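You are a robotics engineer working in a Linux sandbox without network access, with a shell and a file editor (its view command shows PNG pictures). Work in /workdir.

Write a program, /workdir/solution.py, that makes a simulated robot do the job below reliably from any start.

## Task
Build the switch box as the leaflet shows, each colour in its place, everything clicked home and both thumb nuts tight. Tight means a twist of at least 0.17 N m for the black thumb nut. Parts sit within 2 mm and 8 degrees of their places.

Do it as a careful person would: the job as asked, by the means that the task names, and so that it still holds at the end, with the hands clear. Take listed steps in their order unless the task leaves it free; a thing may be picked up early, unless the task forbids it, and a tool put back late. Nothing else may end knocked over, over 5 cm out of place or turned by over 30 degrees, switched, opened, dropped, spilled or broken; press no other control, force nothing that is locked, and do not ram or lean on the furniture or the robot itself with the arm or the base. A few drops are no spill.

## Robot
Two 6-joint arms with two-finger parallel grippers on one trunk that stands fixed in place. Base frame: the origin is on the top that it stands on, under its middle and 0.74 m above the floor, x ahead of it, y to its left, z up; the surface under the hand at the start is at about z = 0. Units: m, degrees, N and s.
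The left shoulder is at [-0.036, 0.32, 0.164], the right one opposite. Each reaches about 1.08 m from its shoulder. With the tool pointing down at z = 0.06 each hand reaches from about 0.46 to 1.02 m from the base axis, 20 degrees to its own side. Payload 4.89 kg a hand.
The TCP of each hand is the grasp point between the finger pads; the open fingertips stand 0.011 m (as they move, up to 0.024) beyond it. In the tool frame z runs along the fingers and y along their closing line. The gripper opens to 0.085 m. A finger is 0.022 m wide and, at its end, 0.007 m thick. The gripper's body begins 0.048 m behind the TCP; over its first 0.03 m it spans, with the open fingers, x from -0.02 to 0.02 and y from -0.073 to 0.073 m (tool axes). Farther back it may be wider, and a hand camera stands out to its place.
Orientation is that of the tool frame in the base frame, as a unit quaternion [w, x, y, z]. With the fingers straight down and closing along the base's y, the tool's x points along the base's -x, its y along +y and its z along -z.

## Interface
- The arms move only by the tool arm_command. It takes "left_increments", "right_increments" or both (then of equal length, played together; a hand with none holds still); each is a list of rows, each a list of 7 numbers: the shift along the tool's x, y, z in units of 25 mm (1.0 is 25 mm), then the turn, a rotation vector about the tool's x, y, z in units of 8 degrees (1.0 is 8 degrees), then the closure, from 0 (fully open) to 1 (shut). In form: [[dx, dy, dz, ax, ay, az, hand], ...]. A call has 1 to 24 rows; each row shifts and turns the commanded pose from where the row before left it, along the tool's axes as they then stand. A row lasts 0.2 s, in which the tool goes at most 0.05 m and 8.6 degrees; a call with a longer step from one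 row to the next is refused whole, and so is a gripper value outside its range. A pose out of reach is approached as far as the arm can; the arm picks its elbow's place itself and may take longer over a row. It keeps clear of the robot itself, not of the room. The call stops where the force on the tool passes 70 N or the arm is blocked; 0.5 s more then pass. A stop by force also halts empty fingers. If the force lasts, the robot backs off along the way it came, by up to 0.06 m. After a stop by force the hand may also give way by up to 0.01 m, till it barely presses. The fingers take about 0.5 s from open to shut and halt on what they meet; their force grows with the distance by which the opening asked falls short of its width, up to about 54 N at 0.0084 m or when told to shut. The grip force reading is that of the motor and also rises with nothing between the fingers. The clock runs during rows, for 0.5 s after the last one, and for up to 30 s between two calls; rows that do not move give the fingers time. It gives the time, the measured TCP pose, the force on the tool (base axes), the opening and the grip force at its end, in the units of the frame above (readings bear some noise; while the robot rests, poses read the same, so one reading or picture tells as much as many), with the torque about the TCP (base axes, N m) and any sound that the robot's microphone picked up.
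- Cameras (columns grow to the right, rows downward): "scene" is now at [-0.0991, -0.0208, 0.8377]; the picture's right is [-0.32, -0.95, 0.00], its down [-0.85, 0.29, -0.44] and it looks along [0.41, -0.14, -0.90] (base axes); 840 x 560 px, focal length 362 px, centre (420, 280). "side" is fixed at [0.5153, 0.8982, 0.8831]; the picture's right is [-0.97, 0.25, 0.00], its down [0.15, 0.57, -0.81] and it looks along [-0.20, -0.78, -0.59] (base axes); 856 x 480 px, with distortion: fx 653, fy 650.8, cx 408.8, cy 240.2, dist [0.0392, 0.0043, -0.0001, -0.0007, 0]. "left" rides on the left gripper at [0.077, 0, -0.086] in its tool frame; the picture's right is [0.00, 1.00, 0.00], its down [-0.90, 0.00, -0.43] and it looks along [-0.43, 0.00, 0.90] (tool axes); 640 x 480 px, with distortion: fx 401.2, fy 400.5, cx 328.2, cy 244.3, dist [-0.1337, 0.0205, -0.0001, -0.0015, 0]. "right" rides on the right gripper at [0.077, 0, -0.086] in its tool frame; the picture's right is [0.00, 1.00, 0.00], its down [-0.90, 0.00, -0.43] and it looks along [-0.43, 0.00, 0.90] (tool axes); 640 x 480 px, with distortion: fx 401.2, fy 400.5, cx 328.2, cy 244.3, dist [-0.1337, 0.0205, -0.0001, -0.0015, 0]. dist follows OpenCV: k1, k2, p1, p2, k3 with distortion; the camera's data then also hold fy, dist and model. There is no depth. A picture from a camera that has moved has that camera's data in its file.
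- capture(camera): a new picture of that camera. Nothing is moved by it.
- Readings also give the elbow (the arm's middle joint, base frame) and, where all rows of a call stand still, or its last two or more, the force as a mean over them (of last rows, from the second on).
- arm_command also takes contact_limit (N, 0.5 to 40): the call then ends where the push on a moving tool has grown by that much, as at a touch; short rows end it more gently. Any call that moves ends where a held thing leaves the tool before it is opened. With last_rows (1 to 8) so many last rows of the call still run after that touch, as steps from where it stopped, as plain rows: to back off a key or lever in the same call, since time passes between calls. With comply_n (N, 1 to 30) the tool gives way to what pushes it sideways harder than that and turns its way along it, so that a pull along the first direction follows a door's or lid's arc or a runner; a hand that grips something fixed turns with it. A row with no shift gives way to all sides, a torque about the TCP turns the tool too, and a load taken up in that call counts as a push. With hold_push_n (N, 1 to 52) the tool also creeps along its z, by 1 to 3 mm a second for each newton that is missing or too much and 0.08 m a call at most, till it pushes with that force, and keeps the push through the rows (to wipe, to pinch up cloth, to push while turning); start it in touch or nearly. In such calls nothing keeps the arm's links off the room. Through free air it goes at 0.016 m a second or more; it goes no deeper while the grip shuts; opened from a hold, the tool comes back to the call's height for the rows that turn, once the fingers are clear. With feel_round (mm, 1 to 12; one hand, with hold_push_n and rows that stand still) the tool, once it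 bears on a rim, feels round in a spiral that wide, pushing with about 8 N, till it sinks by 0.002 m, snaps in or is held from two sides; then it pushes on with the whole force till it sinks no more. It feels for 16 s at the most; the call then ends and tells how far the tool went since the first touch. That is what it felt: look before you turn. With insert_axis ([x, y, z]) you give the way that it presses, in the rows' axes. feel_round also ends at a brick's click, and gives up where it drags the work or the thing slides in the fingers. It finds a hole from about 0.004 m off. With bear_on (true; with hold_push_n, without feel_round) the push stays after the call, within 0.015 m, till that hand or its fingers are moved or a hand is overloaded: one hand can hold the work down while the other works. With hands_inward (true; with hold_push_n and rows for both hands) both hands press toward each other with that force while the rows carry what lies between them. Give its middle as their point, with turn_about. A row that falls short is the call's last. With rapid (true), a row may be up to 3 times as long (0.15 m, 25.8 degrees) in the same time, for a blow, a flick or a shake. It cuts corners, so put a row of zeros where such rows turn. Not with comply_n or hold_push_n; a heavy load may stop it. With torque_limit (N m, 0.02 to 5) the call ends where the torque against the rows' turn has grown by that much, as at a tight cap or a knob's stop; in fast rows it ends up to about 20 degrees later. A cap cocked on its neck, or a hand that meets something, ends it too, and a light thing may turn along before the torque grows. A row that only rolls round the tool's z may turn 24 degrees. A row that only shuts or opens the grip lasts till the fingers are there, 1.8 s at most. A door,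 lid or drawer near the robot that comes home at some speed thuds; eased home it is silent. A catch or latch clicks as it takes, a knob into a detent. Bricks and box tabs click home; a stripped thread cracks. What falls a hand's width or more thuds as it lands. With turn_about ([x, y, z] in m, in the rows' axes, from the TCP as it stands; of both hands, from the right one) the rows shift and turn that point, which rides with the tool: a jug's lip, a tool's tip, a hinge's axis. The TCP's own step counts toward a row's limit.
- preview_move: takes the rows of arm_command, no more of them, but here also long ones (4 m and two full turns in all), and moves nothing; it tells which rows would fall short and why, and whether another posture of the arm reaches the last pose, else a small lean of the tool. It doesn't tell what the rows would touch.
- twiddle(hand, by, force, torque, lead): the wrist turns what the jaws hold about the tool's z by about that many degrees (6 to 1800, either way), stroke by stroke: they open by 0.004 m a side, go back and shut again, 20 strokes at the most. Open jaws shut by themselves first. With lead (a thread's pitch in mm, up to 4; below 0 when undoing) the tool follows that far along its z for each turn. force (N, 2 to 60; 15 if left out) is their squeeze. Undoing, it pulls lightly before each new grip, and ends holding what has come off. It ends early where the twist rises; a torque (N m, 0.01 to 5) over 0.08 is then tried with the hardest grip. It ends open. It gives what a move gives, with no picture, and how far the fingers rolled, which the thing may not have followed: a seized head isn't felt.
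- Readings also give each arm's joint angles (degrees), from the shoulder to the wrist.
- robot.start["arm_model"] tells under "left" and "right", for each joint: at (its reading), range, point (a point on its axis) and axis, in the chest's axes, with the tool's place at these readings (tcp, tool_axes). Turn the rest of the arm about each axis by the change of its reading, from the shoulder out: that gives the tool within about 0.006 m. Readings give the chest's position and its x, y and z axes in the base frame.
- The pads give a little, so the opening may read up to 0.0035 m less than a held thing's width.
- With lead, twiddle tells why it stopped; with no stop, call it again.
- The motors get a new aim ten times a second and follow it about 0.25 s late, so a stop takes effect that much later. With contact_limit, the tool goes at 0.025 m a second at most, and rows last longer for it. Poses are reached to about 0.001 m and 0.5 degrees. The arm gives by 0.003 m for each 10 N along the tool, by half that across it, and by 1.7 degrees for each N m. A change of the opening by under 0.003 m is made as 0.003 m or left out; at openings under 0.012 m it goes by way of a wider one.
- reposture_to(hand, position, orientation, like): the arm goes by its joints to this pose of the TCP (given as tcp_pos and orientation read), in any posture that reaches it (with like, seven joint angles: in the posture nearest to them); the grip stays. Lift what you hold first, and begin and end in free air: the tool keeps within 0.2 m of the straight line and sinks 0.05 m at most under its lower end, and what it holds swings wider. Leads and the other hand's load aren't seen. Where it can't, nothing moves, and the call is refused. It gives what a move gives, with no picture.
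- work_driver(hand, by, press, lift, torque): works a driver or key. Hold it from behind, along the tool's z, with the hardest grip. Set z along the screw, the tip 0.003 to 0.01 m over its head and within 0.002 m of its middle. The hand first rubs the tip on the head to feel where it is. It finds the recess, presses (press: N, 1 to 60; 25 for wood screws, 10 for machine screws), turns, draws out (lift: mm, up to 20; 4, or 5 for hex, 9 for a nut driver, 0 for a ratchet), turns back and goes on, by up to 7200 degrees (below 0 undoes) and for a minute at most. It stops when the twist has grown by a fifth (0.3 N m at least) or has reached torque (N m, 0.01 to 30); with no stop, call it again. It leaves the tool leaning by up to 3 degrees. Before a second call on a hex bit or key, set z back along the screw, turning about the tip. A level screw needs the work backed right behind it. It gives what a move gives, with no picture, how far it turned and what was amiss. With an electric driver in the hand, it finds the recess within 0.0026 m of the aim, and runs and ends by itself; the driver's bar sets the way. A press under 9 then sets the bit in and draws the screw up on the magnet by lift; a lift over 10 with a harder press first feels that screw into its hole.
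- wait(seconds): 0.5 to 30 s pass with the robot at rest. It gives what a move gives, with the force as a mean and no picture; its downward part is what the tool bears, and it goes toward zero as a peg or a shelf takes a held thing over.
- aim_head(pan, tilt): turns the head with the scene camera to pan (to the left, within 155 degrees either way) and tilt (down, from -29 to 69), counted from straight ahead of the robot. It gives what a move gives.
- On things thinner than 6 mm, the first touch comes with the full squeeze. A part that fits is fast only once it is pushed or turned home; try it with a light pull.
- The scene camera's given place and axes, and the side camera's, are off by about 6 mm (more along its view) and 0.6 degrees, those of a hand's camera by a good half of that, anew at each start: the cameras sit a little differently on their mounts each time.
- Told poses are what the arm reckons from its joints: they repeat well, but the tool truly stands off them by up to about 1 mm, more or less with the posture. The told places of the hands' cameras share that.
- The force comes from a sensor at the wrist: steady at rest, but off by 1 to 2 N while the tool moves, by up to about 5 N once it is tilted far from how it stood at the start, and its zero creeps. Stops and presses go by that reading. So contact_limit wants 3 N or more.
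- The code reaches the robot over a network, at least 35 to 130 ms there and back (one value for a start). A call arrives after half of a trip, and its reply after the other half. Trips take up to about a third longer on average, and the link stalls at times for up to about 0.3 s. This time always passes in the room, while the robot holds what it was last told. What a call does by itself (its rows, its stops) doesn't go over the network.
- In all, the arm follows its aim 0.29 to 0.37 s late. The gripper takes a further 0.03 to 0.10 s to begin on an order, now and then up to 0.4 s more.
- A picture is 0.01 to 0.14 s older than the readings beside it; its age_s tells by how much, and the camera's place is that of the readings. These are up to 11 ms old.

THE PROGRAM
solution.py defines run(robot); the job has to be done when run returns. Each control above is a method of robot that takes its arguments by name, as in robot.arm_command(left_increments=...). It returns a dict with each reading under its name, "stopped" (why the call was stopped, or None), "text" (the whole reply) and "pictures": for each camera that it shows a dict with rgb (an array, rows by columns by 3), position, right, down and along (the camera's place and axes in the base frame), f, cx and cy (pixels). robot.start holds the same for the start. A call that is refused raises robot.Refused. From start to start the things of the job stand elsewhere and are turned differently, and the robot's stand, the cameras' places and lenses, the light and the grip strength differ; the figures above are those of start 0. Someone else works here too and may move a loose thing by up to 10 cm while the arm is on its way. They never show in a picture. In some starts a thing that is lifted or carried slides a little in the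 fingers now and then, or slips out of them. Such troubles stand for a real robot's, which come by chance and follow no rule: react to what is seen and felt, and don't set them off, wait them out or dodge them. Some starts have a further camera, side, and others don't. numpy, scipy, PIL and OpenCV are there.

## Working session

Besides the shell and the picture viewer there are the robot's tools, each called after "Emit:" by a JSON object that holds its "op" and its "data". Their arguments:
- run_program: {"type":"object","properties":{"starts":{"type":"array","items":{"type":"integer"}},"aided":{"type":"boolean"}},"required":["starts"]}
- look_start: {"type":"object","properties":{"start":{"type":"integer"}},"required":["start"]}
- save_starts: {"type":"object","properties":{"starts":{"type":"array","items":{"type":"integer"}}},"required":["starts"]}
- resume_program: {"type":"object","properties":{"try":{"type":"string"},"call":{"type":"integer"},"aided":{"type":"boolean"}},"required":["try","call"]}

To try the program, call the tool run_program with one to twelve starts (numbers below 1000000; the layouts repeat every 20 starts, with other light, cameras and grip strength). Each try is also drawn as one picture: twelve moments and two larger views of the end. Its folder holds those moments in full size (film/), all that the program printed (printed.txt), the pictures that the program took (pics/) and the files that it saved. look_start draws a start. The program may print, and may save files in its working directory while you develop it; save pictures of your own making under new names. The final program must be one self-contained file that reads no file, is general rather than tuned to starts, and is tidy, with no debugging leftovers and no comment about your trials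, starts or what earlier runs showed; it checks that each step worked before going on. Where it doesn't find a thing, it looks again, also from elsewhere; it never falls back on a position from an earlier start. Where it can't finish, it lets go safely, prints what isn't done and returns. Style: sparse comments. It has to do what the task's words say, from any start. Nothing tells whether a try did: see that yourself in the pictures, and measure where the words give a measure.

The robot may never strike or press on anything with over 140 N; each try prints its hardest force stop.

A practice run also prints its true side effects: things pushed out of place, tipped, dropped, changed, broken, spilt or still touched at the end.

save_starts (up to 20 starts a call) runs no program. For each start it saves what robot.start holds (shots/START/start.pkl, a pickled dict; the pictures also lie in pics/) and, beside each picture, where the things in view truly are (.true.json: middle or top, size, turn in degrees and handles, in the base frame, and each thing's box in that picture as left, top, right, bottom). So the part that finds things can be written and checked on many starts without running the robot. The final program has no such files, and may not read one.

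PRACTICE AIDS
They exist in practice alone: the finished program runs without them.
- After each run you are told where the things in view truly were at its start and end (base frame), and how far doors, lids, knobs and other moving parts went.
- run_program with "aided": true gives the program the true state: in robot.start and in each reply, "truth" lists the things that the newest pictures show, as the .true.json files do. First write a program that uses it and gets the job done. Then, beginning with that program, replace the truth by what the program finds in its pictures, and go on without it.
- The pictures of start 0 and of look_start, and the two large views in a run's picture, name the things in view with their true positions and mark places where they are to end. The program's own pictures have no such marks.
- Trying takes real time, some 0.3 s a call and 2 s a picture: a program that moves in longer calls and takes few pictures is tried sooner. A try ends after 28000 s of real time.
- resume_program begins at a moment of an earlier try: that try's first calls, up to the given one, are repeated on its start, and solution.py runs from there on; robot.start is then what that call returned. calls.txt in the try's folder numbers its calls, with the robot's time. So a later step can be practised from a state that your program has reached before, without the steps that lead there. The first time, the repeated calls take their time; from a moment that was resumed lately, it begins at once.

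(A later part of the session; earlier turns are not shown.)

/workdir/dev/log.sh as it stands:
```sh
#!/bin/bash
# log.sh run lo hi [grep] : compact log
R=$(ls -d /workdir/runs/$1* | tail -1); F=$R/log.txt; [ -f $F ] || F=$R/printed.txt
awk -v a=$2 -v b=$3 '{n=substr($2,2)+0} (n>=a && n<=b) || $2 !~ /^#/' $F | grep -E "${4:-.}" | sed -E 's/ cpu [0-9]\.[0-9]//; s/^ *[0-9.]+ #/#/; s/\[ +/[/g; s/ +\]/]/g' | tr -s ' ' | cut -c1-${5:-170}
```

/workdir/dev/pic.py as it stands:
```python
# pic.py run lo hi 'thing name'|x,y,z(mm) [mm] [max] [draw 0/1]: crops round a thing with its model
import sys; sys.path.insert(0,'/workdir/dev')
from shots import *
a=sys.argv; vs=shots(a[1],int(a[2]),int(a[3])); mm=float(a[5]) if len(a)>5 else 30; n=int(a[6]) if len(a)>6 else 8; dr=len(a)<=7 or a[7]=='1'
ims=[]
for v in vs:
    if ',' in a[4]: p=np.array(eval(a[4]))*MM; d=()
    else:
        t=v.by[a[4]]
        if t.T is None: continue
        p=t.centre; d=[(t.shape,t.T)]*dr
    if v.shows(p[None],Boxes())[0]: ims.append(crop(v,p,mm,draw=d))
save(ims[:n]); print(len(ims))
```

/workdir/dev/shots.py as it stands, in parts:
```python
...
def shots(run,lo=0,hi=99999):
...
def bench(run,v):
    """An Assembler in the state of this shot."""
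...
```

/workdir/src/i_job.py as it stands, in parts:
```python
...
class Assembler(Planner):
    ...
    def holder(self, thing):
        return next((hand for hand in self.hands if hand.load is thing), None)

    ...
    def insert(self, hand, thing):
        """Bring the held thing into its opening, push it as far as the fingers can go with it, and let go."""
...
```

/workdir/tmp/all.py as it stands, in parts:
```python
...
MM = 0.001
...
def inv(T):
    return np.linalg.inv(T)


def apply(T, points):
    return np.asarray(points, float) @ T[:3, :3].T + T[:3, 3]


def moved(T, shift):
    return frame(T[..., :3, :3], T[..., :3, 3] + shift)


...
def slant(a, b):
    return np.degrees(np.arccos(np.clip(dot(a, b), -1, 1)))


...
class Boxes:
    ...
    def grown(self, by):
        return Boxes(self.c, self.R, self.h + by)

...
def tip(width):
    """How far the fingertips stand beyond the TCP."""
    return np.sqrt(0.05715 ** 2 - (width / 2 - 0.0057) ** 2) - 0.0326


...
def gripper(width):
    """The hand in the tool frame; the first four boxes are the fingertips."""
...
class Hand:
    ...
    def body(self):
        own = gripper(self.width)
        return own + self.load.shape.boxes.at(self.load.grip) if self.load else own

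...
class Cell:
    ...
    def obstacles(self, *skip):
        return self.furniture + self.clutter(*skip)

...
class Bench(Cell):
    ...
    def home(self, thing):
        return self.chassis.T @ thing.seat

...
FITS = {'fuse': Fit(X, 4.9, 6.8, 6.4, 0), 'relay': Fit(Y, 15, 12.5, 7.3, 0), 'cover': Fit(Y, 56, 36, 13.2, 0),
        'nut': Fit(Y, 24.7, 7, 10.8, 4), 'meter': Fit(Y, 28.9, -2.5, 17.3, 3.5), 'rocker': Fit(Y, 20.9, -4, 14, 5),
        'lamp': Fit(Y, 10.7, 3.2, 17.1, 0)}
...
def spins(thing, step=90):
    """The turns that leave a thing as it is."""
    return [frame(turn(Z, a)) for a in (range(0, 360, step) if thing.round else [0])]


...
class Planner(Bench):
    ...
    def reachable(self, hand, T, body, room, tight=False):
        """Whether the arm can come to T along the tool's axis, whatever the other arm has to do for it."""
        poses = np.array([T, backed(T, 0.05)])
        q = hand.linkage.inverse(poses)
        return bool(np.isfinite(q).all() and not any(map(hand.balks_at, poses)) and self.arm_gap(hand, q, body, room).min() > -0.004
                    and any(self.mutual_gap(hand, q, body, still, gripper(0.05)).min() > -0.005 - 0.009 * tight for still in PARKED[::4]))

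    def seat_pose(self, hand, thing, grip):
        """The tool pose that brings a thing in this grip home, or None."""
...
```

```bash
cd /workdir && export OMP_NUM_THREADS=1 OPENBLAS_NUM_THREADS=1; python3 dev/pic.py 043_start130 252 320 'relay' 35 16;  dev/log.sh 043_start130 415 620 . 190 | grep -v "register\|=====\|locate" | head -70
```

```text
21
#415 spot rrelay 0.19
#415 spot rrelay 0.47
#415 search relay -> None
#415 any_pick relay -> pick left w15.0 o26.0 tilt1 p[-0. 0. 33.5]
#417 spot rrelay 0.18
#417 spot rrelay 0.18
#417 sight left relay -> None
#420 spot rrelay 0.17
#422 spot rrelay 0.19
#422 spot rrelay 0.42
#422 search relay -> None
#422 any_pick relay -> pick left w15.0 o26.0 tilt0 p[-0. 0. 33.5]
#424 spot rrelay 0.07
#424 spot rrelay 0.15
#424 sight left relay -> None
#427 spot rrelay 0.16
#429 spot rrelay 0.08
#429 spot rrelay 0.08
#429 sight left relay -> None
#459 spot rrelay 0.31 fnut 0.60 snut 0.47 mmeter 0.49 rrocker 0.46 grocker 0.43 yrocker 0.45 brocker 0.41 rlamp 0.31 glamp 0.38 ylamp 0.31 blamp 0.36
#459 take_stock -> None cpu 16.1
#459 search relay -> None cpu 19.6
#459 any_pick relay -> pick right w15.0 o26.0 tilt0 p[0. -0. 33.5]
#461 spot rrelay 0.19
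#461 spot rrelay 0.19
#461 sight right relay -> None
#465 spot rrelay 0.18
#467 spot rrelay 0.18
#467 spot rrelay 0.42
#467 search relay -> None
#467 any_pick relay -> pick left w15.0 o26.0 tilt1 p[-0. 0. 33.5]
#469 spot rrelay 0.22
#469 spot rrelay 0.22
#469 sight left relay -> None
#472 spot rrelay 0.19
#474 spot rrelay 0.18
#474 spot rrelay 0.45
#474 search relay -> None
#474 any_pick relay -> pick left w15.0 o26.0 tilt0 p[0. -0. 33.5]
#477 spot rrelay 0.43
#477 any_pick relay -> pick left w15.0 o26.0 tilt2 p[0. -0. 33.5]
#479 spot rrelay 0.35
#479 confirm True merit 0.62 0.42 change [0. -0.2 0.1] at [250. -14.4 16.3] low 0.0 up [-0.03 -0.03 1.]
#485 lift 40.7 52.8:-1(0,0) 97.8:-1(0,0)
#485 pick_up relay -> left cpu 123.4
#486 gauge left 1 merit 0.45 change [0.27 0. 0.04 0.07 5.72 0.13] w 15.1
#488 gauge left 1 merit 0.63 change [0.25 -0.02 -0.46 -0.37 -0.62 0.06] w 15.1
#488 suits left relay -> False
#488 SETBACK relay it sits badly in the hand
#493 put_down left -> None
#493 recover relay -> None
#493 any_pick relay -> pick left w15.0 o26.0 tilt0 p[0. -0. 33.5]
#495 spot rrelay 0.13
#495 spot rrelay 0.21
#495 sight left relay -> None
#498 spot rrelay 0.16
#500 spot rrelay 0.20
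#500 spot rrelay 0.36
#500 search relay -> None
#500 any_pick relay -> pick left w15.0 o26.0 tilt1 p[-0. 0. 33.5]
#502 spot rrelay 0.14
#502 spot rrelay 0.19
#502 sight left relay -> None
#505 spot rrelay 0.12
#507 spot rrelay 0.12
#507 spot rrelay 0.10
#507 sight left relay -> None
#537 spot rrelay 0.14 fnut 0.58 snut 0.48 mmeter 0.50 rrocker 0.43 grocker 0.42 yrocker 0.47 brocker 0.38 rlamp 0.29 glamp 0.41 ylamp 0.34 blamp 0.35
#537 take_stock -> None cpu 15.7
#537 search relay -> None cpu 20.4
```

View /workdir/tmp/m.png

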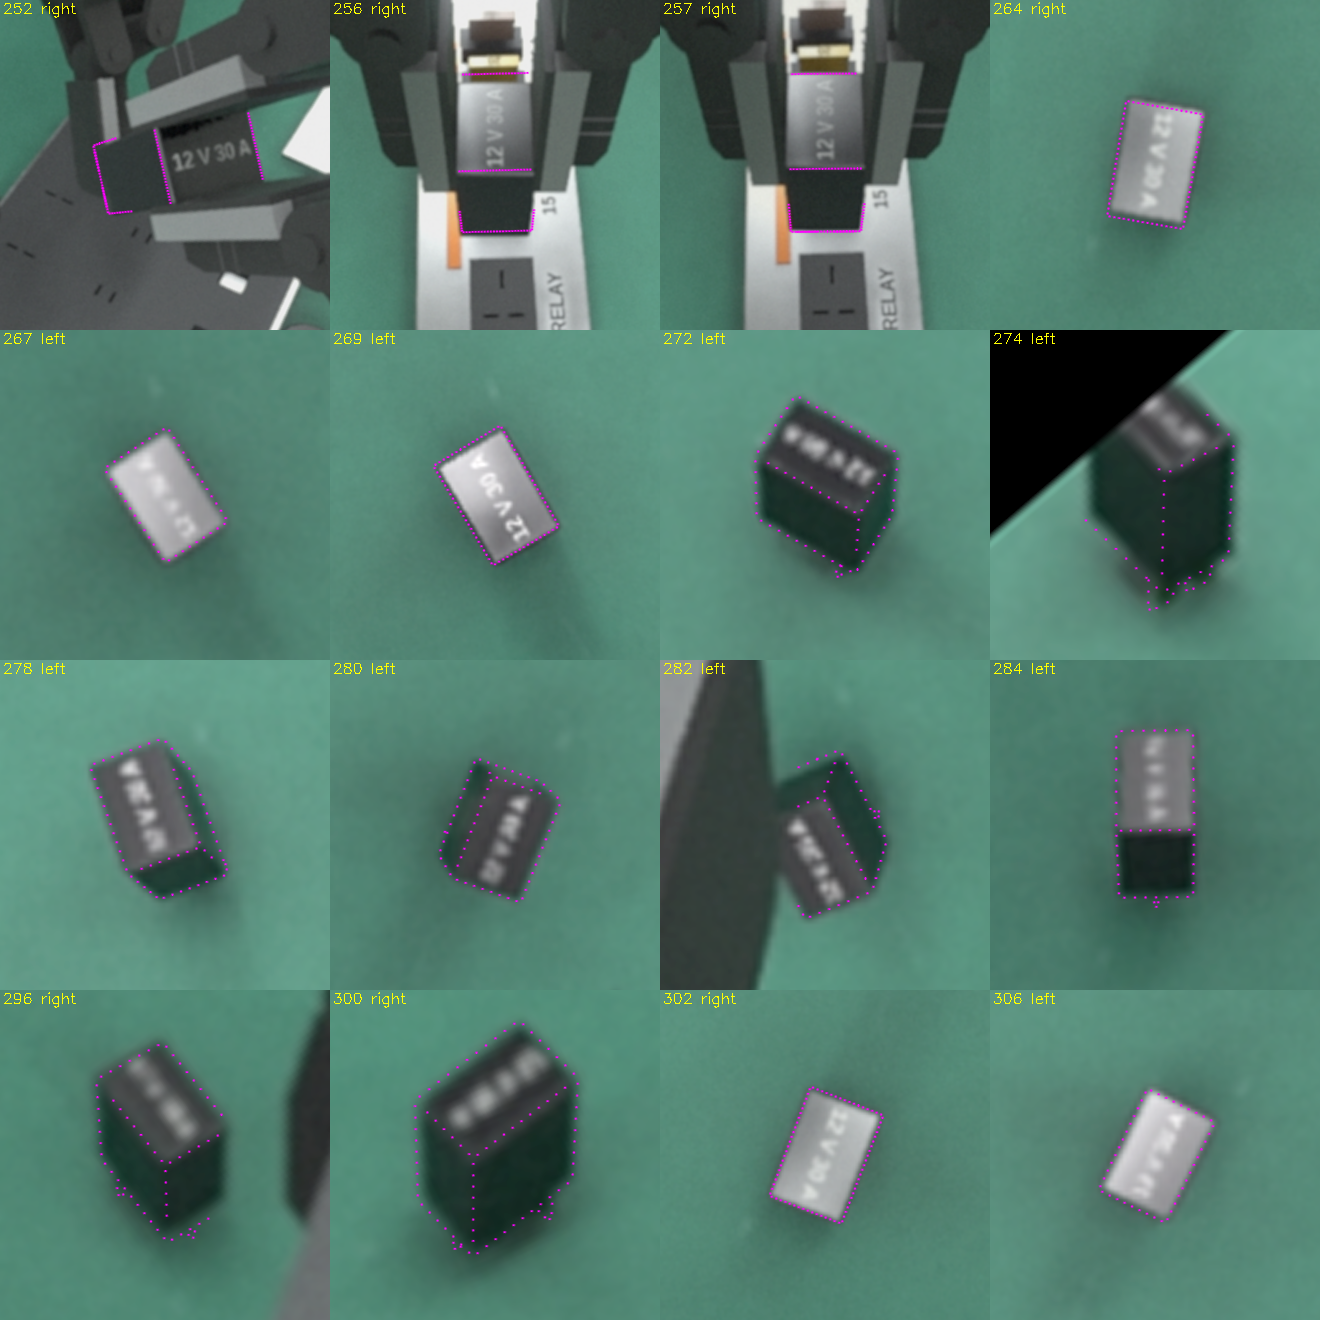

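```bash
cd /workdir && cat src/g_bench.py
```

```text
# ---------------------------------------------------------------- looking

SURVEY = {'left': [(0.42, 0.12), (0.47, 0.4), (0.22, 0.25), (0.15, 0.05), (0.33, -0.05), (0.14, -0.17), (0.3, -0.27)],
          'right': [(0.15, -0.62), (0.35, -0.6), (0.53, -0.42), (0.27, -0.45), (0.13, -0.27), (0.32, -0.22), (0.52, -0.17)]}
SHIFTED = (6, 6, 1, 0.3, 0.3, 3)
RING = np.array([turn(Z, a) @ X for a in range(0, 360, 30)] + [0 * X])


class Bench(Cell):
    """The things of the job and where they are."""

    def __init__(self, robot):
        super().__init__(robot)
        self.chassis, self.cover, self.tray = Thing('chassis', CHASSIS), Thing('cover', COVER, seat=(0, 0, PLATE)), Thing('tray', TRAY)
        self.chassis.placed = True
        self.parts = make_parts()
        self.things = [self.chassis, self.cover, self.tray, *self.parts]
        self.mat = None

    @property
    def base(self):
        """What the next part goes onto."""
        return self.cover if self.cover.placed else self.chassis

    def set_base(self, T):
        box = T @ inv(self.base.seat)
        for thing in self.things:
            if thing.placed or thing.entered:
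                thing.T = box @ thing.seat

    def home(self, thing):
        return self.chassis.T @ thing.seat

    def stands(self):
        return [t for t in (self.tray, self.chassis, self.cover) if t.T is not None and t.grip is None]

    def loose(self):
        return [part for part in self.parts if not (part.placed or part.entered) and part.grip is None]

    def look(self, hand, points, distance, ways=None, costs=0.0, opening=None, then=(), beside=()):
        """A picture of the points from the handiest of many viewpoints, from above unless ways are given.

        Then are the poses that this hand takes next; beside those that the other one takes meanwhile.
        """
        if ways is None:
            ways = unit(Z + self.random.normal(size=(600, 3)) * self.random.uniform(0.02, 0.3, (600, 1)))
            costs = 4 * slant(ways, Z)
        sight = hand.mount[:3, :3] @ unit([0, -0.2, 1])
        R = axes(self.random.normal(size=ways.shape), -ways) @ axes(Y, sight).T
        eyes = points.mean(0) + distance * ways
        T = frame(R, eyes - R @ hand.mount[:3, 3])
        q = hand.linkage.inverse(T)
        costs = costs + effort(q, hand.linkage.inverse(then[0]) if len(then) else hand.joints)
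        order = np.argsort(costs)[:np.isfinite(costs).sum()]
        width = hand.width if opening is None else opening
        body, room, good = hand.body() + gripper(width), self.obstacles(), []
        stills = [hand.other.linkage.inverse(pose) for pose in beside]
        if not stills:
            ends = hand.linkage.inverse(np.array([T[order[0]], *then])) if len(order) else hand.joints[None]
            stills = [max(PARKED[::4], key=lambda still: self.mutual_gap(hand, ends, body, still, hand.other.body()).sum())]
        for first in range(0, len(order), 60):
            some = order[first:first + 60]
            gap = self.free(hand, q[some], body, room)
            for still in stills:
                gap = np.minimum(gap, self.mutual_gap(hand, q[some], body, still, hand.other.body()))
            good += list(some[gap > 0.003])
            if len(good) >= 25:
                break
        tall = room[room.c[:, 2] + room.reach()[:, 2] > points[:, 2].max() + 0.005]
        good = sorted(good[:25], key=lambda k: costs[k] + 300 * (hand.screens(q[k], width) + tall).hide(eyes[k], points).mean())
        for k in good[:3]:
            loads = [h.load for h in self.hands]
            try:
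                self.travel(hand, T[k], opening, then, 1, together=len(beside) > 0)
                return hand.picture()
            except Trouble:
                if loads != [h.load for h in self.hands]:
                    raise
        return None

    def overlook(self, spot, distance=0.4):
        """A wide picture of a spot, by an empty hand if one gets there."""
        for hand in sorted(self.hands, key=lambda h: (h.load is not None, abs(norm(spot[:2] - h.linkage.base[:2]) - 0.5))):
            self.step_aside(hand.other, hand.joints[None], hand.body(), (0.15, 0.05))
            if view := self.look(hand, spot * [1, 1, 0] + 0.1 * RING, distance, opening=None if hand.load else 0.085):
                return view
        raise Trouble('no view')

    def survey(self):
        """Pictures of the whole bench."""
        views = []
        for hand in self.hands:
            clear = np.array([[10, 0, 100, 100, 90, 0], [60, 30, 70, 100, 90, 0]], float)
            if hand.other.joints[0] > -40:
                self.step_aside(hand.other, clear, hand.body(), (0.2, 0.1, 0.0))
            own = [self.look(hand, np.array([x, y, 0]) + 0.12 * RING, 0.42, opening=None if hand.load else opening)
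                   for (x, y), opening in zip(SURVEY[hand.name], itertools.cycle((0.085, 0.05, 0.085, 0.02)))]
            own = [view for view in own if view]
            if hand.mat is None:
                hand.calibrate(own[:5])
            for view in own:
                view.T, view.mat = view.tool @ hand.mount, hand.mat
            views += own
        return views

    def find_stands(self, views):
        fitted = sum((part.shape.boxes.at(inv(self.base.seat) @ part.seat) for part in self.parts[5 * self.cover.placed:] if part.placed), Boxes())
        searches = [(self.chassis, 0.008, range(0, 180, 5), 0.7), (self.cover, DECK * MM, range(0, 180, 5), 0.7),
                    (self.tray, FOAM * MM, range(0, 180, 6), 0.3)]
        for thing, height, yaws, left in searches[self.cover.placed:]:
            if thing.grip is None:
                merit, T = find_large(thing.shape, views, height, yaws, high=(0.7, left), z=thing.placed * thing.seat[2, 3],
                                      riders=fitted if thing is self.base else Boxes(), known=thing.T)
                if merit > 0.3 and thing is self.base:
                    self.set_base(T)
                elif merit > 0.3:
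                    thing.T = T

    def furnish(self, views):
        """Boxes for the wall, the leaflet and whatever else stands at the back; also where the mat is."""
        self.mat = Chart(views, (0, -0.8), (0.8, 0.7), 0.005, 0.0)
        merit, sheet = find_large(LEAFLET, views, 0, range(-12, 13, 3), (0.35, -0.5), pattern=Shape([('grey', block(0, 60, -210, 210, 0, 1))]))
        if merit < 0.25:
            return
        points = self.mat.points
        clear = ndimage.binary_opening(self.mat.clear > 0.4, np.ones((3, 3)))
        wall = np.percentile((clear * points[..., 0]).max(0), 90) / MM
        known = (abs(apply(inv(sheet), points)[..., 1]) < 0.22) | (floor(self.stands(), points, 0.02) > 0)
        taken = ndimage.binary_opening(~clear & ~known, np.ones((9, 9))) & (points[..., 0] > 0.52)
        fronts = np.where(taken, points[..., 0], 1).min(0) / MM
        rows = [[fronts[k:k + 4].min() - 5, 1000, y - 5, y + 20, 0, 140] for k in range(0, len(fronts), 4) for y in [points[0, k, 1] / MM]]
        rows = [row for row in rows if row[0] < wall] + [[wall, 1000, -1500, 1500, 0, 1500], [400, 1000, 550, 1500, 0, 280],
                                                         [400, 1000, -1500, -800, 0, 280], [0, 400, 470, 1500, 0, 35]]
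        slope = frame(turn(Y, np.degrees(np.arctan2(149, 257))))
        self.furniture = (Boxes.spans(rows) + Boxes.spans([-2, 120, -214, 214, 0, 300]).at(sheet @ slope)
                          + Boxes.spans([145, 300, -214, 214, 0, 260]).at(sheet))

    def trim_furniture(self, thing):
        """The furniture reaches no farther forward than a thing that lies against it."""
        depth = -thing.shape.boxes.at(thing.T).gaps(self.furniture).min()
        if 0 < depth < 0.012:
            self.furniture.c[abs(self.furniture.c[:, 1] - thing.centre[1]) < self.furniture.reach()[:, 1] + 0.06, 0] += depth

    def discount(self, view):
        """Mark the edges of the tray and the box in a picture, so that they do not pass for those of a part."""
        view.trust, trust = None, np.ones(view.rgb.shape[:2], np.float32)
        for stand in self.stands():
            T, share = fit([(view, stand.shape, np.eye(4), view.screens)], stand.T, (2, 2, 1, 0.2, 0.2, 1), 6, reaches=(2, 1))
            for x, y in 16 * view.project(apply(T, outline(view, stand.shape, T, view.screens)[0])) if share > 0.5 else ():
                cv2.circle(trust, (int(x), int(y)), 32, 0.25, cv2.FILLED, shift=4)
        view.trust = trust

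    def spot_parts(self, parts, views, low, high, pitch, least=0.0, aloft=False):
        """Search an area for these parts; each takes its best candidate that no better one has claimed."""
        for view in views:
            self.discount(view)
        stands = [t for t in self.stands() if aloft or t is self.tray]
        chart = Chart(views, low, high, pitch, lambda p: floor(stands, p, 0.004) + 0.01)
        cells = np.moveaxis((chart.points[..., :2] - self.mat.low) / self.mat.pitch, -1, 0)
        where = ndimage.map_coordinates(cv2.blur(self.mat.clear, (13, 13)), cells, order=0) > 0.3
        where |= floor(self.stands(), chart.points, 0.01) > 0
        where &= floor([t for t in self.stands() if t not in stands], chart.points, 0.002) == 0
        found, by_shape = [], {}
        for part in parts:
            if part.shape not in by_shape:
                count = 8 if part.kind in ('nut', 'relay', 'meter') else 5
                by_shape[part.shape] = candidates(part, views, chart, stands, where, count, least)
            found += [(merit * part.credit(T), T, part) for merit, T in by_shape[part.shape]]
        taken, spotted = self.clutter(*parts, self.tray), {}
        for merit, T, part in sorted(found, key=lambda f: -f[0]):
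            boxes = part.shape.boxes.at(T)
            if part not in spotted and boxes.gaps(taken).min() > -0.0035:
                spotted[part] = merit, T
                taken += boxes
        return spotted

    def take_stock(self, thorough=False):
        """Look over the whole bench and find all that is still loose."""
        views = self.survey()
        self.find_stands(views)
        if self.chassis.T is None or self.cover.T is None:
            raise Trouble('the chassis or the cover is not in sight')
        if self.mat is None:
            self.furnish(views)
        spotted = self.spot_parts(self.loose(), views, (0, -0.72), (0.68, 0.46), 0.002, 0.0 if thorough else 0.9, thorough)
        for part in self.loose():
            merit, T = spotted.get(part, (0, None))
            part.T = T if merit > (0.03 if thorough else 0.12) else None

    def locate(self, thing, views, reach, least):
        """Find a thing within reach of where it was; tells whether it is there."""
        low, high = thing.centre[:2] - reach, thing.centre[:2] + reach
        if thing is self.cover:
            merit, T = find_large(COVER, views, DECK * MM, range(0, 180, 5), low - 0.15, high + 0.15)
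        else:
            merit, T = self.spot_parts([thing], views, low, high, 0.001 if reach < 0.06 else 0.0015, aloft=True).get(thing, (0, None))
            home, clutter = self.home(thing), self.clutter(thing, self.tray)
            seated = [moved(home, up * MM * Z) for up in (1, 4, 8) if norm((home[:3, 3] - thing.centre)[:2]) < reach]
            again = [refine(views, thing.shape, guess, LOOSE, clutter) for guess in (thing.T, *seated)]
            merit, T = max([(merit, T)] + [(0.9 * rating * thing.credit(pose), pose) for rating, pose in again], key=lambda f: f[0])
        if merit > least:
            thing.T = T
            thing.surface(views[0].eye)
        return merit > least

    def sight(self, hand, thing, then=(), earlier=()):
        """A close picture in which a thing is found again, or None."""
        view = self.look(hand, thing.centre + thing.shape.radius * RING, 0.2 + 0.8 * thing.shape.radius, opening=0.085, then=then)
        least = 0.3 if self.setbacks < 3 else 0.2
        if not (view and (self.locate(thing, [view, *earlier], 0.03, least) or self.locate(thing, [view], 0.13, least))):
            return None
        if thing.kind == 'meter' and reads_backward([view], thing.T):
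            thing.T = thing.T @ frame(turn(Z, 180))
        self.trim_furniture(thing)
        for other in self.loose() if thing.pushed or thing.misses else ():
            if other is not thing and other.T is not None and norm(other.centre - thing.centre) < 0.08:
                self.locate(other, [view], 0.05, 0.35)
        return view

    def search(self, thing):
        """Look for a thing that is not where it was, first from above that place and then everywhere."""
        if thing.T is not None:
            view = self.overlook(thing.centre)
            if self.tray.T is not None and norm(thing.centre - self.tray.centre) < 0.15:
                merit, T = find_large(TRAY, [view], FOAM * MM, range(0, 180, 6), self.tray.centre[:2] - 0.25, self.tray.centre[:2] + 0.25)
                self.tray.T = T if merit > 0.5 else self.tray.T
            T, share = self.register(view, SHIFTED)
            if share > 0.55 and norm(thing.centre - self.base.centre) < 0.2:
                self.set_base(T)
            if self.locate(thing, [view], 0.16, 0.04) and self.sight(view.hand, thing):
                return
        self.take_stock(thorough=True)
        if thing.T is None:
            raise Trouble('it is not in sight')

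    def register(self, view, spread=(2, 2, 1.5, 0.3, 0.3, 1)):
        """The pose of the base as this picture has it, and the share of its edges met."""
        screens = view.screens + self.clutter(self.chassis, self.base, *[p for p in self.parts[:5] if self.cover.placed])
        screens = sum((hand.body().at(hand.pose)[len(gripper(0)):] for hand in self.hands), screens)
        wide = int(2 + spread[0] / norm(view.eye - self.base.centre))
        return fit([(view, self.base.shape, np.eye(4), screens)], self.base.T, spread, wide)

    def track(self, view):
        """Keep up with the box, which slides a little under each push and may have been moved."""
        T, share = self.register(view, SHIFTED)
        if share < 0.45:
            views = [view, self.overlook(self.base.centre)]
            self.find_stands(views)
            raise Trouble('the box is not where it was')
        self.set_base(T)
```

```bash
cd /workdir && dev/log.sh 043_start130 537 1320 . 170 | grep -v "register\|locate\|spot\|any_pick\|sight \|search\|take_stock" | head -90; sed -n '/def reachable/,/def choose/p' src/h_grasp.py
```

```text
#663 confirm True merit 0.64 0.64 change [0.8 -0.4 -0.] at [265.2 -8.9 16.2] low 0.0 up [-0.02 0.02 1.]
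#669 lift 41.0 52.6:-1(-1,0) 98.4:-1(-1,1)
#669 pick_up relay -> right cpu 96.3
#670 gauge right 1 merit 0.77 change [-0.12 -0.05 0.14 0.27 -1.09 -0.22] w 15.1
#672 gauge right 1 merit 0.59 change [-0.12 -0.02 0.16 -0.03 0.24 -0.05] w 15.1
#678 gauge right 2 merit 0.51 change [0.23 0.19 -0.2 0.46 -0.13 -0.37] w 15.1
#682 left 6.05 side [-0.25 0.1] F [1. -0.1 -0.1]
#684 yields right -> True
#684 enter right relay -> True
#687 ! heard: snap
#688 bear 5.6:18(1,1) 3.0:21(1,0) 1.0:27(3,2)* 1.0:-0(2,2)
#690 ===== cover [198. 184. 28.]
#695 confirm True merit 0.81 0.65 change [-0.1 0.6 0.3] at [198.9 184.6 28.5] low 0.3 up [-0. -0. 1.]
#701 lift 56.2 67.6:-2(1,0) 112.8:-3(0,1)
#701 pick_up cover -> right
#702 gauge right 1 merit 0.61 change [0.15 -0. 0.02 0.02 -0.05 -0.05] w 55.9
#706 gauge right 1 merit 0.57 change [-0.01 -0.02 0. 0.02 -0.01 0.01] w 55.9
#711 gauge right 2 merit 0.72 change [-0.14 -0.1 0.07 0.67 0.08 -0.15] w 55.9
#715 left 9.31 side [-0.16 0.13] F [0.3 -0.8 -0.6]
#715 enter right cover -> True
#720 bear 8.2:0(-0,0) 4.1:0(-1,-0) 3.1:7(-2,-1) 3.0:18(0,-1) 3.0:3(1,-1)
#720 shuffle_down right -> True
#722 ===== first nut [209. -346. 8.]
#728 confirm True merit 0.68 0.62 change [0. -0.1 0.2] at [208.8 -346.2 8.2] low 0.1 up [-0.01 0. 1.]
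#734 lift 31.0 43.0:-0(-1,0) 87.9:-1(-1,-0)
#734 pick_up first nut -> left
#735 gauge left 1 merit 0.74 change [-0.34 -0.01 0.07 0.15 0.5 -0.] w 24.8
#738 gauge left 1 merit 0.68 change [-0.1 -0.01 0.21 0.06 0.23 -0.] w 24.8
#743 gauge left 2 merit 0.64 change [0.62 -0.09 -0.85 0.11 -0.42 -0.] w 24.8
#747 left 11.15 side [-0.96 -0.18] F [0.7 0.3 1.]
#751 left 6.95 side [0.31 0.33] F [1.2 0.6 0.]
#751 enter left first nut -> True
#751 left 6.95 side [0.31 0.33] F [1.2 0.6 0.]
#756 over_stud left first nut -> 5.597
#757 ! fingers rolled: 900.0
#757 twiddle left first nut -> None
#759 over_stud left first nut -> 3.574
#760 ! fingers rolled: 900.0
#760 twiddle left first nut -> None
#762 over_stud left first nut -> 1.538
#763 ! the twist at the wrist rose to the torque asked for fingers rolled: 342.0
#763 twiddle left first nut -> str
#765 over_stud left first nut -> 0.883
#793 tighten left -> 0.315
#793 twists 0.08 0.13 0.04 0.15 -0.03 0.19 0.21 0.09 0.25 0.20 0.18 0.23 0.33 0.13 0.33 0.25 0.15 0.35 0.33 0.13 0.25 0.16 0.09 0.26 0.36 0.04 -0.01 -0.01
#793 screw_down left first nut -> True
#794 ===== second nut [403. -201. 8.]
#798 confirm True merit 0.58 0.54 change [0. 0.1 0.1] at [402.3 -201.2 8.2] low 0.2 up [-0. 0.01 1.]
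#804 lift 34.9 46.6:-2(-0,0) 90.4:-1(0,1)
#804 pick_up second nut -> right cpu 21.9
#805 gauge right 1 merit 0.59 change [-0.86 -0.03 0. -0.15 0.32 -0.04] w 24.8
#807 gauge right 1 merit 0.70 change [-0.21 -0.01 0.33 0.07 -0.41 0.02] w 24.8
#807 suits right second nut -> False
#807 SETBACK second nut it sits badly in the hand
#808 recover second nut -> None
#808 ===== second nut [402. -201. 8.]
#809 gauge right 1 merit 0.59 change [-0.1 0.01 0.15 0.05 0.16 0.01] w 24.8
#809 suits right second nut -> False
#809 meeting right second nut -> None
#809 hand_over right second nut -> False
#815 put_down right -> None
#819 confirm True merit 0.67 0.65 change [0. 0.1 -0.] at [270.2 -30.7 8.] low 0.0 up [-0. 0. 1.]
#825 lift 31.0 42.9:-1(0,0) 88.1:-1(-0,0)
#825 pick_up second nut -> right
#826 gauge right 1 merit 0.70 change [-0.21 -0.03 0.18 0.05 0.33 -0.] w 24.5
#828 gauge right 1 merit 0.75 change [-0.16 0. 0.31 -0.05 -0.02 0.] w 24.5
#832 gauge right 2 merit 0.66 change [0.68 0.07 -0.99 -0.02 -0.2 0.] w 24.5
#836 left 6.51 side [0.33 0.22] F [0.3 -0.9 1.1]
#836 enter right second nut -> True
#836 left 6.51 side [0.33 0.22] F [0.3 -0.9 1.1]
#840 over_stud right second nut -> 5.226
#841 ! fingers rolled: 900.0
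#841 twiddle right second nut -> None
#843 over_stud right second nut -> 3.305
#844 ! fingers rolled: 900.0
#844 twiddle right second nut -> None
#846 over_stud right second nut -> 1.382
#847 ! the twist at the wrist rose to the torque asked for fingers rolled: 351.0
#847 twiddle right second nut -> str
#849 over_stud right second nut -> 0.587
#867 tighten right -> 0.327
#867 twists -0.07 -0.03 0.13 0.05 0.16 0.10 0.10 0.01 0.23 0.29 0.05 0.30 0.32 0.24 0.40 -0.25 0.00 -0.01
#867 screw_down right second nut -> True
#868 ===== meter [417. -312. 10.]
#872 confirm True merit 0.49 0.53 change [-0.6 0.4 0.2] at [417. -312. 10.6] low 0.0 up [-0.01 0.01 1.]
#878 lift 39.1 50.9:-0(0,0) 95.8:-1(0,-0)
#878 pick_up meter -> right
#879 gauge right 1 merit 0.66 change [-0.36 0.01 0.27 -0.18 0.03 -0.04] w 28.7
#883 gauge right 1 merit 0.54 change [0.04 0.04 -0.03 -0.12 -0.16 -0.02] w 28.7
#887 gauge right 2 merit 0.53 change [0.09 -0. -0.25 0.16 -0.17 0.06] w 28.7
    def reachable(self, hand, T, body, room, tight=False):
        """Whether the arm can come to T along the tool's axis, whatever the other arm has to do for it."""
        poses = np.array([T, backed(T, 0.05)])
        q = hand.linkage.inverse(poses)
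        return bool(np.isfinite(q).all() and not any(map(hand.balks_at, poses)) and self.arm_gap(hand, q, body, room).min() > -0.004
                    and any(self.mutual_gap(hand, q, body, still, gripper(0.05)).min() > -0.005 - 0.009 * tight for still in PARKED[::4]))

    def seat_pose(self, hand, thing, grip):
        """The tool pose that brings a thing in this grip home, or None."""
        way, room = FITS[thing.kind], self.obstacles(thing)
        body = gripper(way.width * MM) + gripper(way.width * MM + 0.004)
        T = self.home(thing) @ np.array(spins(thing, 30 if thing.kind == 'nut' else 90)) @ inv(grip)
        gaps = (gripper(way.width * MM + 0.004)[:6] + body.grown(-0.003)).room(moved(T, (way.stop + 1) * MM * Z), room, 0.003)
        q = hand.linkage.inverse(T)
        costs = effort(q, hand.joints) + (thing.kind == 'nut') * 2 * abs(q[:, 5]) - 1e5 * gaps
        for k in np.argsort(costs)[:np.isfinite(costs).sum()]:
            if gaps[k] > -0.001 and all(self.reachable(hand, moved(T[k], up * Z), body, room) for up in (0, 0.04)):
                return T[k]
        return None

    def suits(self, hand, thing):
        """Whether the thing can be set in as this hand holds it."""
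        way, tool = FITS[thing.kind], inv(thing.grip)
        ends = apply(tool, [(k * 0.011, 0, tip(way.width * MM)) for k in (-1, 1)]) / MM
        return (slant(tool[:3, 2], -Z) < 15 and abs(hand.width / MM - way.width) < 3.6 and abs(tool[:3, 1] @ way.across) > 0.98
                and -5 < ends[:, 2].min() - way.tips < 3.5 and self.seat_pose(hand, thing, thing.grip) is not None)

    def choose(self, thing, grips, widths, scores, tight=False):
```

```bash
cd /workdir && export OMP_NUM_THREADS=1 OPENBLAS_NUM_THREADS=1; cat > tmp/s.py <<'EOF'
import sys; sys.path.insert(0,'/workdir/dev')
from shots import *
for call,name in ((257,'relay'),(486,'relay'),(488,'relay'),(805,'second nut'),(807,'second nut'),(809,'second nut')):
    v=shots('043_start130',call,call)[-1]; b=bench('043_start130',v); t=b.by[name]; h=b.holder(t)
    way,tool=FITS[t.kind],inv(t.grip)
    ends = apply(tool, [(k * 0.011, 0, tip(way.width * MM)) for k in (-1, 1)]) / MM
    print(call,h.name,'slant',slant(tool[:3,2],-Z),'ends',ends[:,2]-way.tips,'x',ends[:,0].mean(),'seat',b.seat_pose(h,t,t.grip) is not None)
    room=b.obstacles(t); body = gripper(way.width * MM) + gripper(way.width * MM + 0.004)
    T = b.home(t) @ np.array(spins(t, 30 if t.kind == 'nut' else 90)) @ inv(t.grip)
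    gaps = (gripper(way.width * MM + 0.004)[:6] + body.grown(-0.003)).room(moved(T, (way.stop + 1) * MM * Z), room, 0.003)
    print('   gaps',gaps/MM,[b.reachable(h,x,body,room) for x in T], b.home(t)[:3,3])
EOF
python3 tmp/s.py; grep -n "force" runs/043_start130/log.txt | cut -c1-200 | head; dev/log.sh 043_start130 1050 1200 . 170 | grep -v "register\|locate" | head -60
```

```text
257 right slant 0.5154340221630462 ends [4.37 4.2 ] x -1.2367272831172027 seat True
   gaps [3.] [True] [0.4  0.07 0.01]
486 left slant 0.06875676403481655 ends [-3.87 -3.84] x 0.25641554364038033 seat True
   gaps [3.] [True] [0.4  0.07 0.01]
488 left slant 5.652268854042563 ends [-2.72 -4.89] x -0.015614301932269647 seat True
   gaps [3.] [True] [0.4  0.07 0.01]
805 right slant 15.254203885985877 ends [1.4  7.19] x 8.222130647923434 seat True
   gaps [3. 3. 3. 3. 3. 3. 3. 3. 3. 3. 3. 3.] [True, True, True, True, True, True, True, True, True, True, False, True] [ 0.39 -0.08  0.06]
807 right slant 14.935691659478747 ends [1.73 7.4 ] x 7.37362735967793 seat True
   gaps [3. 3. 3. 3. 3. 3. 3. 3. 3. 3. 3. 3.] [True, True, True, True, True, True, True, True, True, True, False, True] [ 0.39 -0.08  0.06]
809 right slant 15.34441201333266 ends [1.97 7.79] x 7.285143595926824 seat True
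   gaps [3. 3. 3. 3. 3. 3. 3. 3. 3. 3. 3. 3.] [True, True, True, True, True, True, True, True, True, True, False, True] [ 0.39 -0.08  0.06]
603:2072.4 #1086    ! stopped in row 1 (right hand): the force on the tool passed its limit at 70 N (the readings are from after the stop); the commande
#1053 left 10.47 side [-0.26 -0.61] F [-0.3 -0.9 1.]
#1053 enter right yellow rocker -> True
#1056 bear 1.2:0(0,-0) 0.2:0(-0,-1) 0.2:1(0,-1)
#1065 ! heard: snap
#1066 bear 9.0:0(0,-0) 4.2:0(0,0) 3.2:8(-1,-1) 2.8:17(-0,0) 2.0:24(0,1)* 2.5:2(0,-0)
#1066 press right yellow rocker -> True
#1067 ===== blue rocker [318. -92. 7.]
#1067 any_pick blue rocker -> pick right w18.4 o23.4 tilt0 p[-20.4 -0. 25.3]
#1069 spot brocker 0.48
#1069 any_pick blue rocker -> pick right w18.4 o23.4 tilt3 p[-18.6 -0. 17.8]
#1071 confirm True merit 0.52 0.46 change [-0.2 0.5 -0.1] at [317.6 -91.4 7.8] low 0.0 up [1. -0.05 0.03]
#1077 lift 25.6 37.5:-1(0,-1) 82.6:-0(0,-0)
#1077 pick_up blue rocker -> right
#1078 gauge right 1 merit 0.41 change [-0.1 0.07 0.75 0.39 -3.01 0.09] w 18.4
#1078 suits right blue rocker -> False
#1083 gauge right 2 merit 0.22 change [4.12 0.06 2.17 1.94 -10.82 -0.49] w 18.4
#1083 hand_over right blue rocker -> False
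#1086 ! stopped in row 1 (right hand): the force on the tool passed its limit at 70 N (the readings are from after the stop); the commande
#1086 put_down right TROUBLE it slipped out of the fingers
#1086 SETBACK blue rocker it slipped out of the fingers
#1090 spot brocker 0.35
#1092 spot brocker 0.51
#1092 search blue rocker -> None
#1092 recover blue rocker -> None
#1092 ===== blue rocker [286. -20. 7.]
#1092 any_pick blue rocker -> pick left w18.4 o29.4 tilt0 p[17.7 0. 17.4]
#1096 spot brocker 0.54
#1096 any_pick blue rocker -> pick right w18.4 o29.4 tilt0 p[-17.7 -0. 17.3]
#1100 spot brocker 0.46
#1100 any_pick blue rocker -> pick right w18.4 o29.4 tilt1 p[-18.6 -0. 17.5]
#1102 confirm True merit 0.49 0.57 change [0.1 0.2 -2.5] at [286.3 -19.4 7.1] low 0.0 up [1. -0. 0.08]
#1102 adjusted blue rocker -> None
#1102 any_pick blue rocker -> pick right w18.4 o29.4 tilt0 p[-18.6 -0. 18.4]
#1104 spot brocker 0.53
#1104 any_pick blue rocker -> pick right w18.4 o29.4 tilt0 p[-18.6 -0. 17.4]
#1106 confirm True merit 0.51 0.62 change [0. -0.2 0.1] at [286.3 -19.2 7.] low 0.0 up [1. 0. 0.08]
#1112 lift 24.9 36.9:-2(0,0) 82.1:-1(0,-0)
#1112 pick_up blue rocker -> right
#1113 gauge right 1 merit 0.56 change [-0.31 0.01 0.47 -0.28 -0.26 0.13] w 18.4
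#1113 suits right blue rocker -> False
#1117 gauge right 2 merit 0.46 change [2.17 0.03 2.46 0.27 0.58 -0.57] w 18.4
#1122 hand_over right blue rocker -> True
#1123 gauge left 1 merit 0.33 change [-0.6 -0.08 0.48 0.26 0.63 0.19] w 20.7
#1125 gauge left 1 merit 0.41 change [-0.36 -0.14 0.64 -0.64 -0.11 -0.02] w 20.7
#1130 gauge left 2 merit 0.36 change [0.4 -0.02 -0.68 0.01 -0.67 0.08] w 20.7
#1134 left 11.21 side [0.15 -0.19] F [0.7 0.7 -0.2]
#1134 enter left blue rocker -> True
#1137 bear 2.3:-0(-0,-0) -0.8:-0(0,-0) 0.4:-1(-0,0)
#1146 ! heard: snap
#1147 bear 8.6:-0(-0,-1) 5.0:-0(-0,-1) 3.5:6(-1,0) 3.1:16(-1,-0) 2.2:23(0,1)* 2.7:2(-0,-0)
#1147 press left blue rocker -> True
#1148 ===== red lamp [517. -238. 6.]
#1148 any_pick red lamp -> pick right w9.5 o20.5 tilt0 p[12.8 0. 21.1]
#1150 spot rlamp 0.52
#1150 any_pick red lamp -> pick right w9.5 o20.5 tilt0 p[12.8 0. 21.1]
#1152 confirm True merit 0.52 0.55 change [0.2 0. 0.2] at [517. -237.4 6.3] low 0.3 up [-1. -0. 0.09]
#1158 lift 28.0 39.8:-1(0,-1) 85.2:-1(-0,-0)
#1158 pick_up red lamp -> right
#1159 gauge right 1 merit 0.55 change [0.07 -0.03 -0.05 -0. 1.19 -0.02] w 10.0
#1159 suits right red lamp -> False
```

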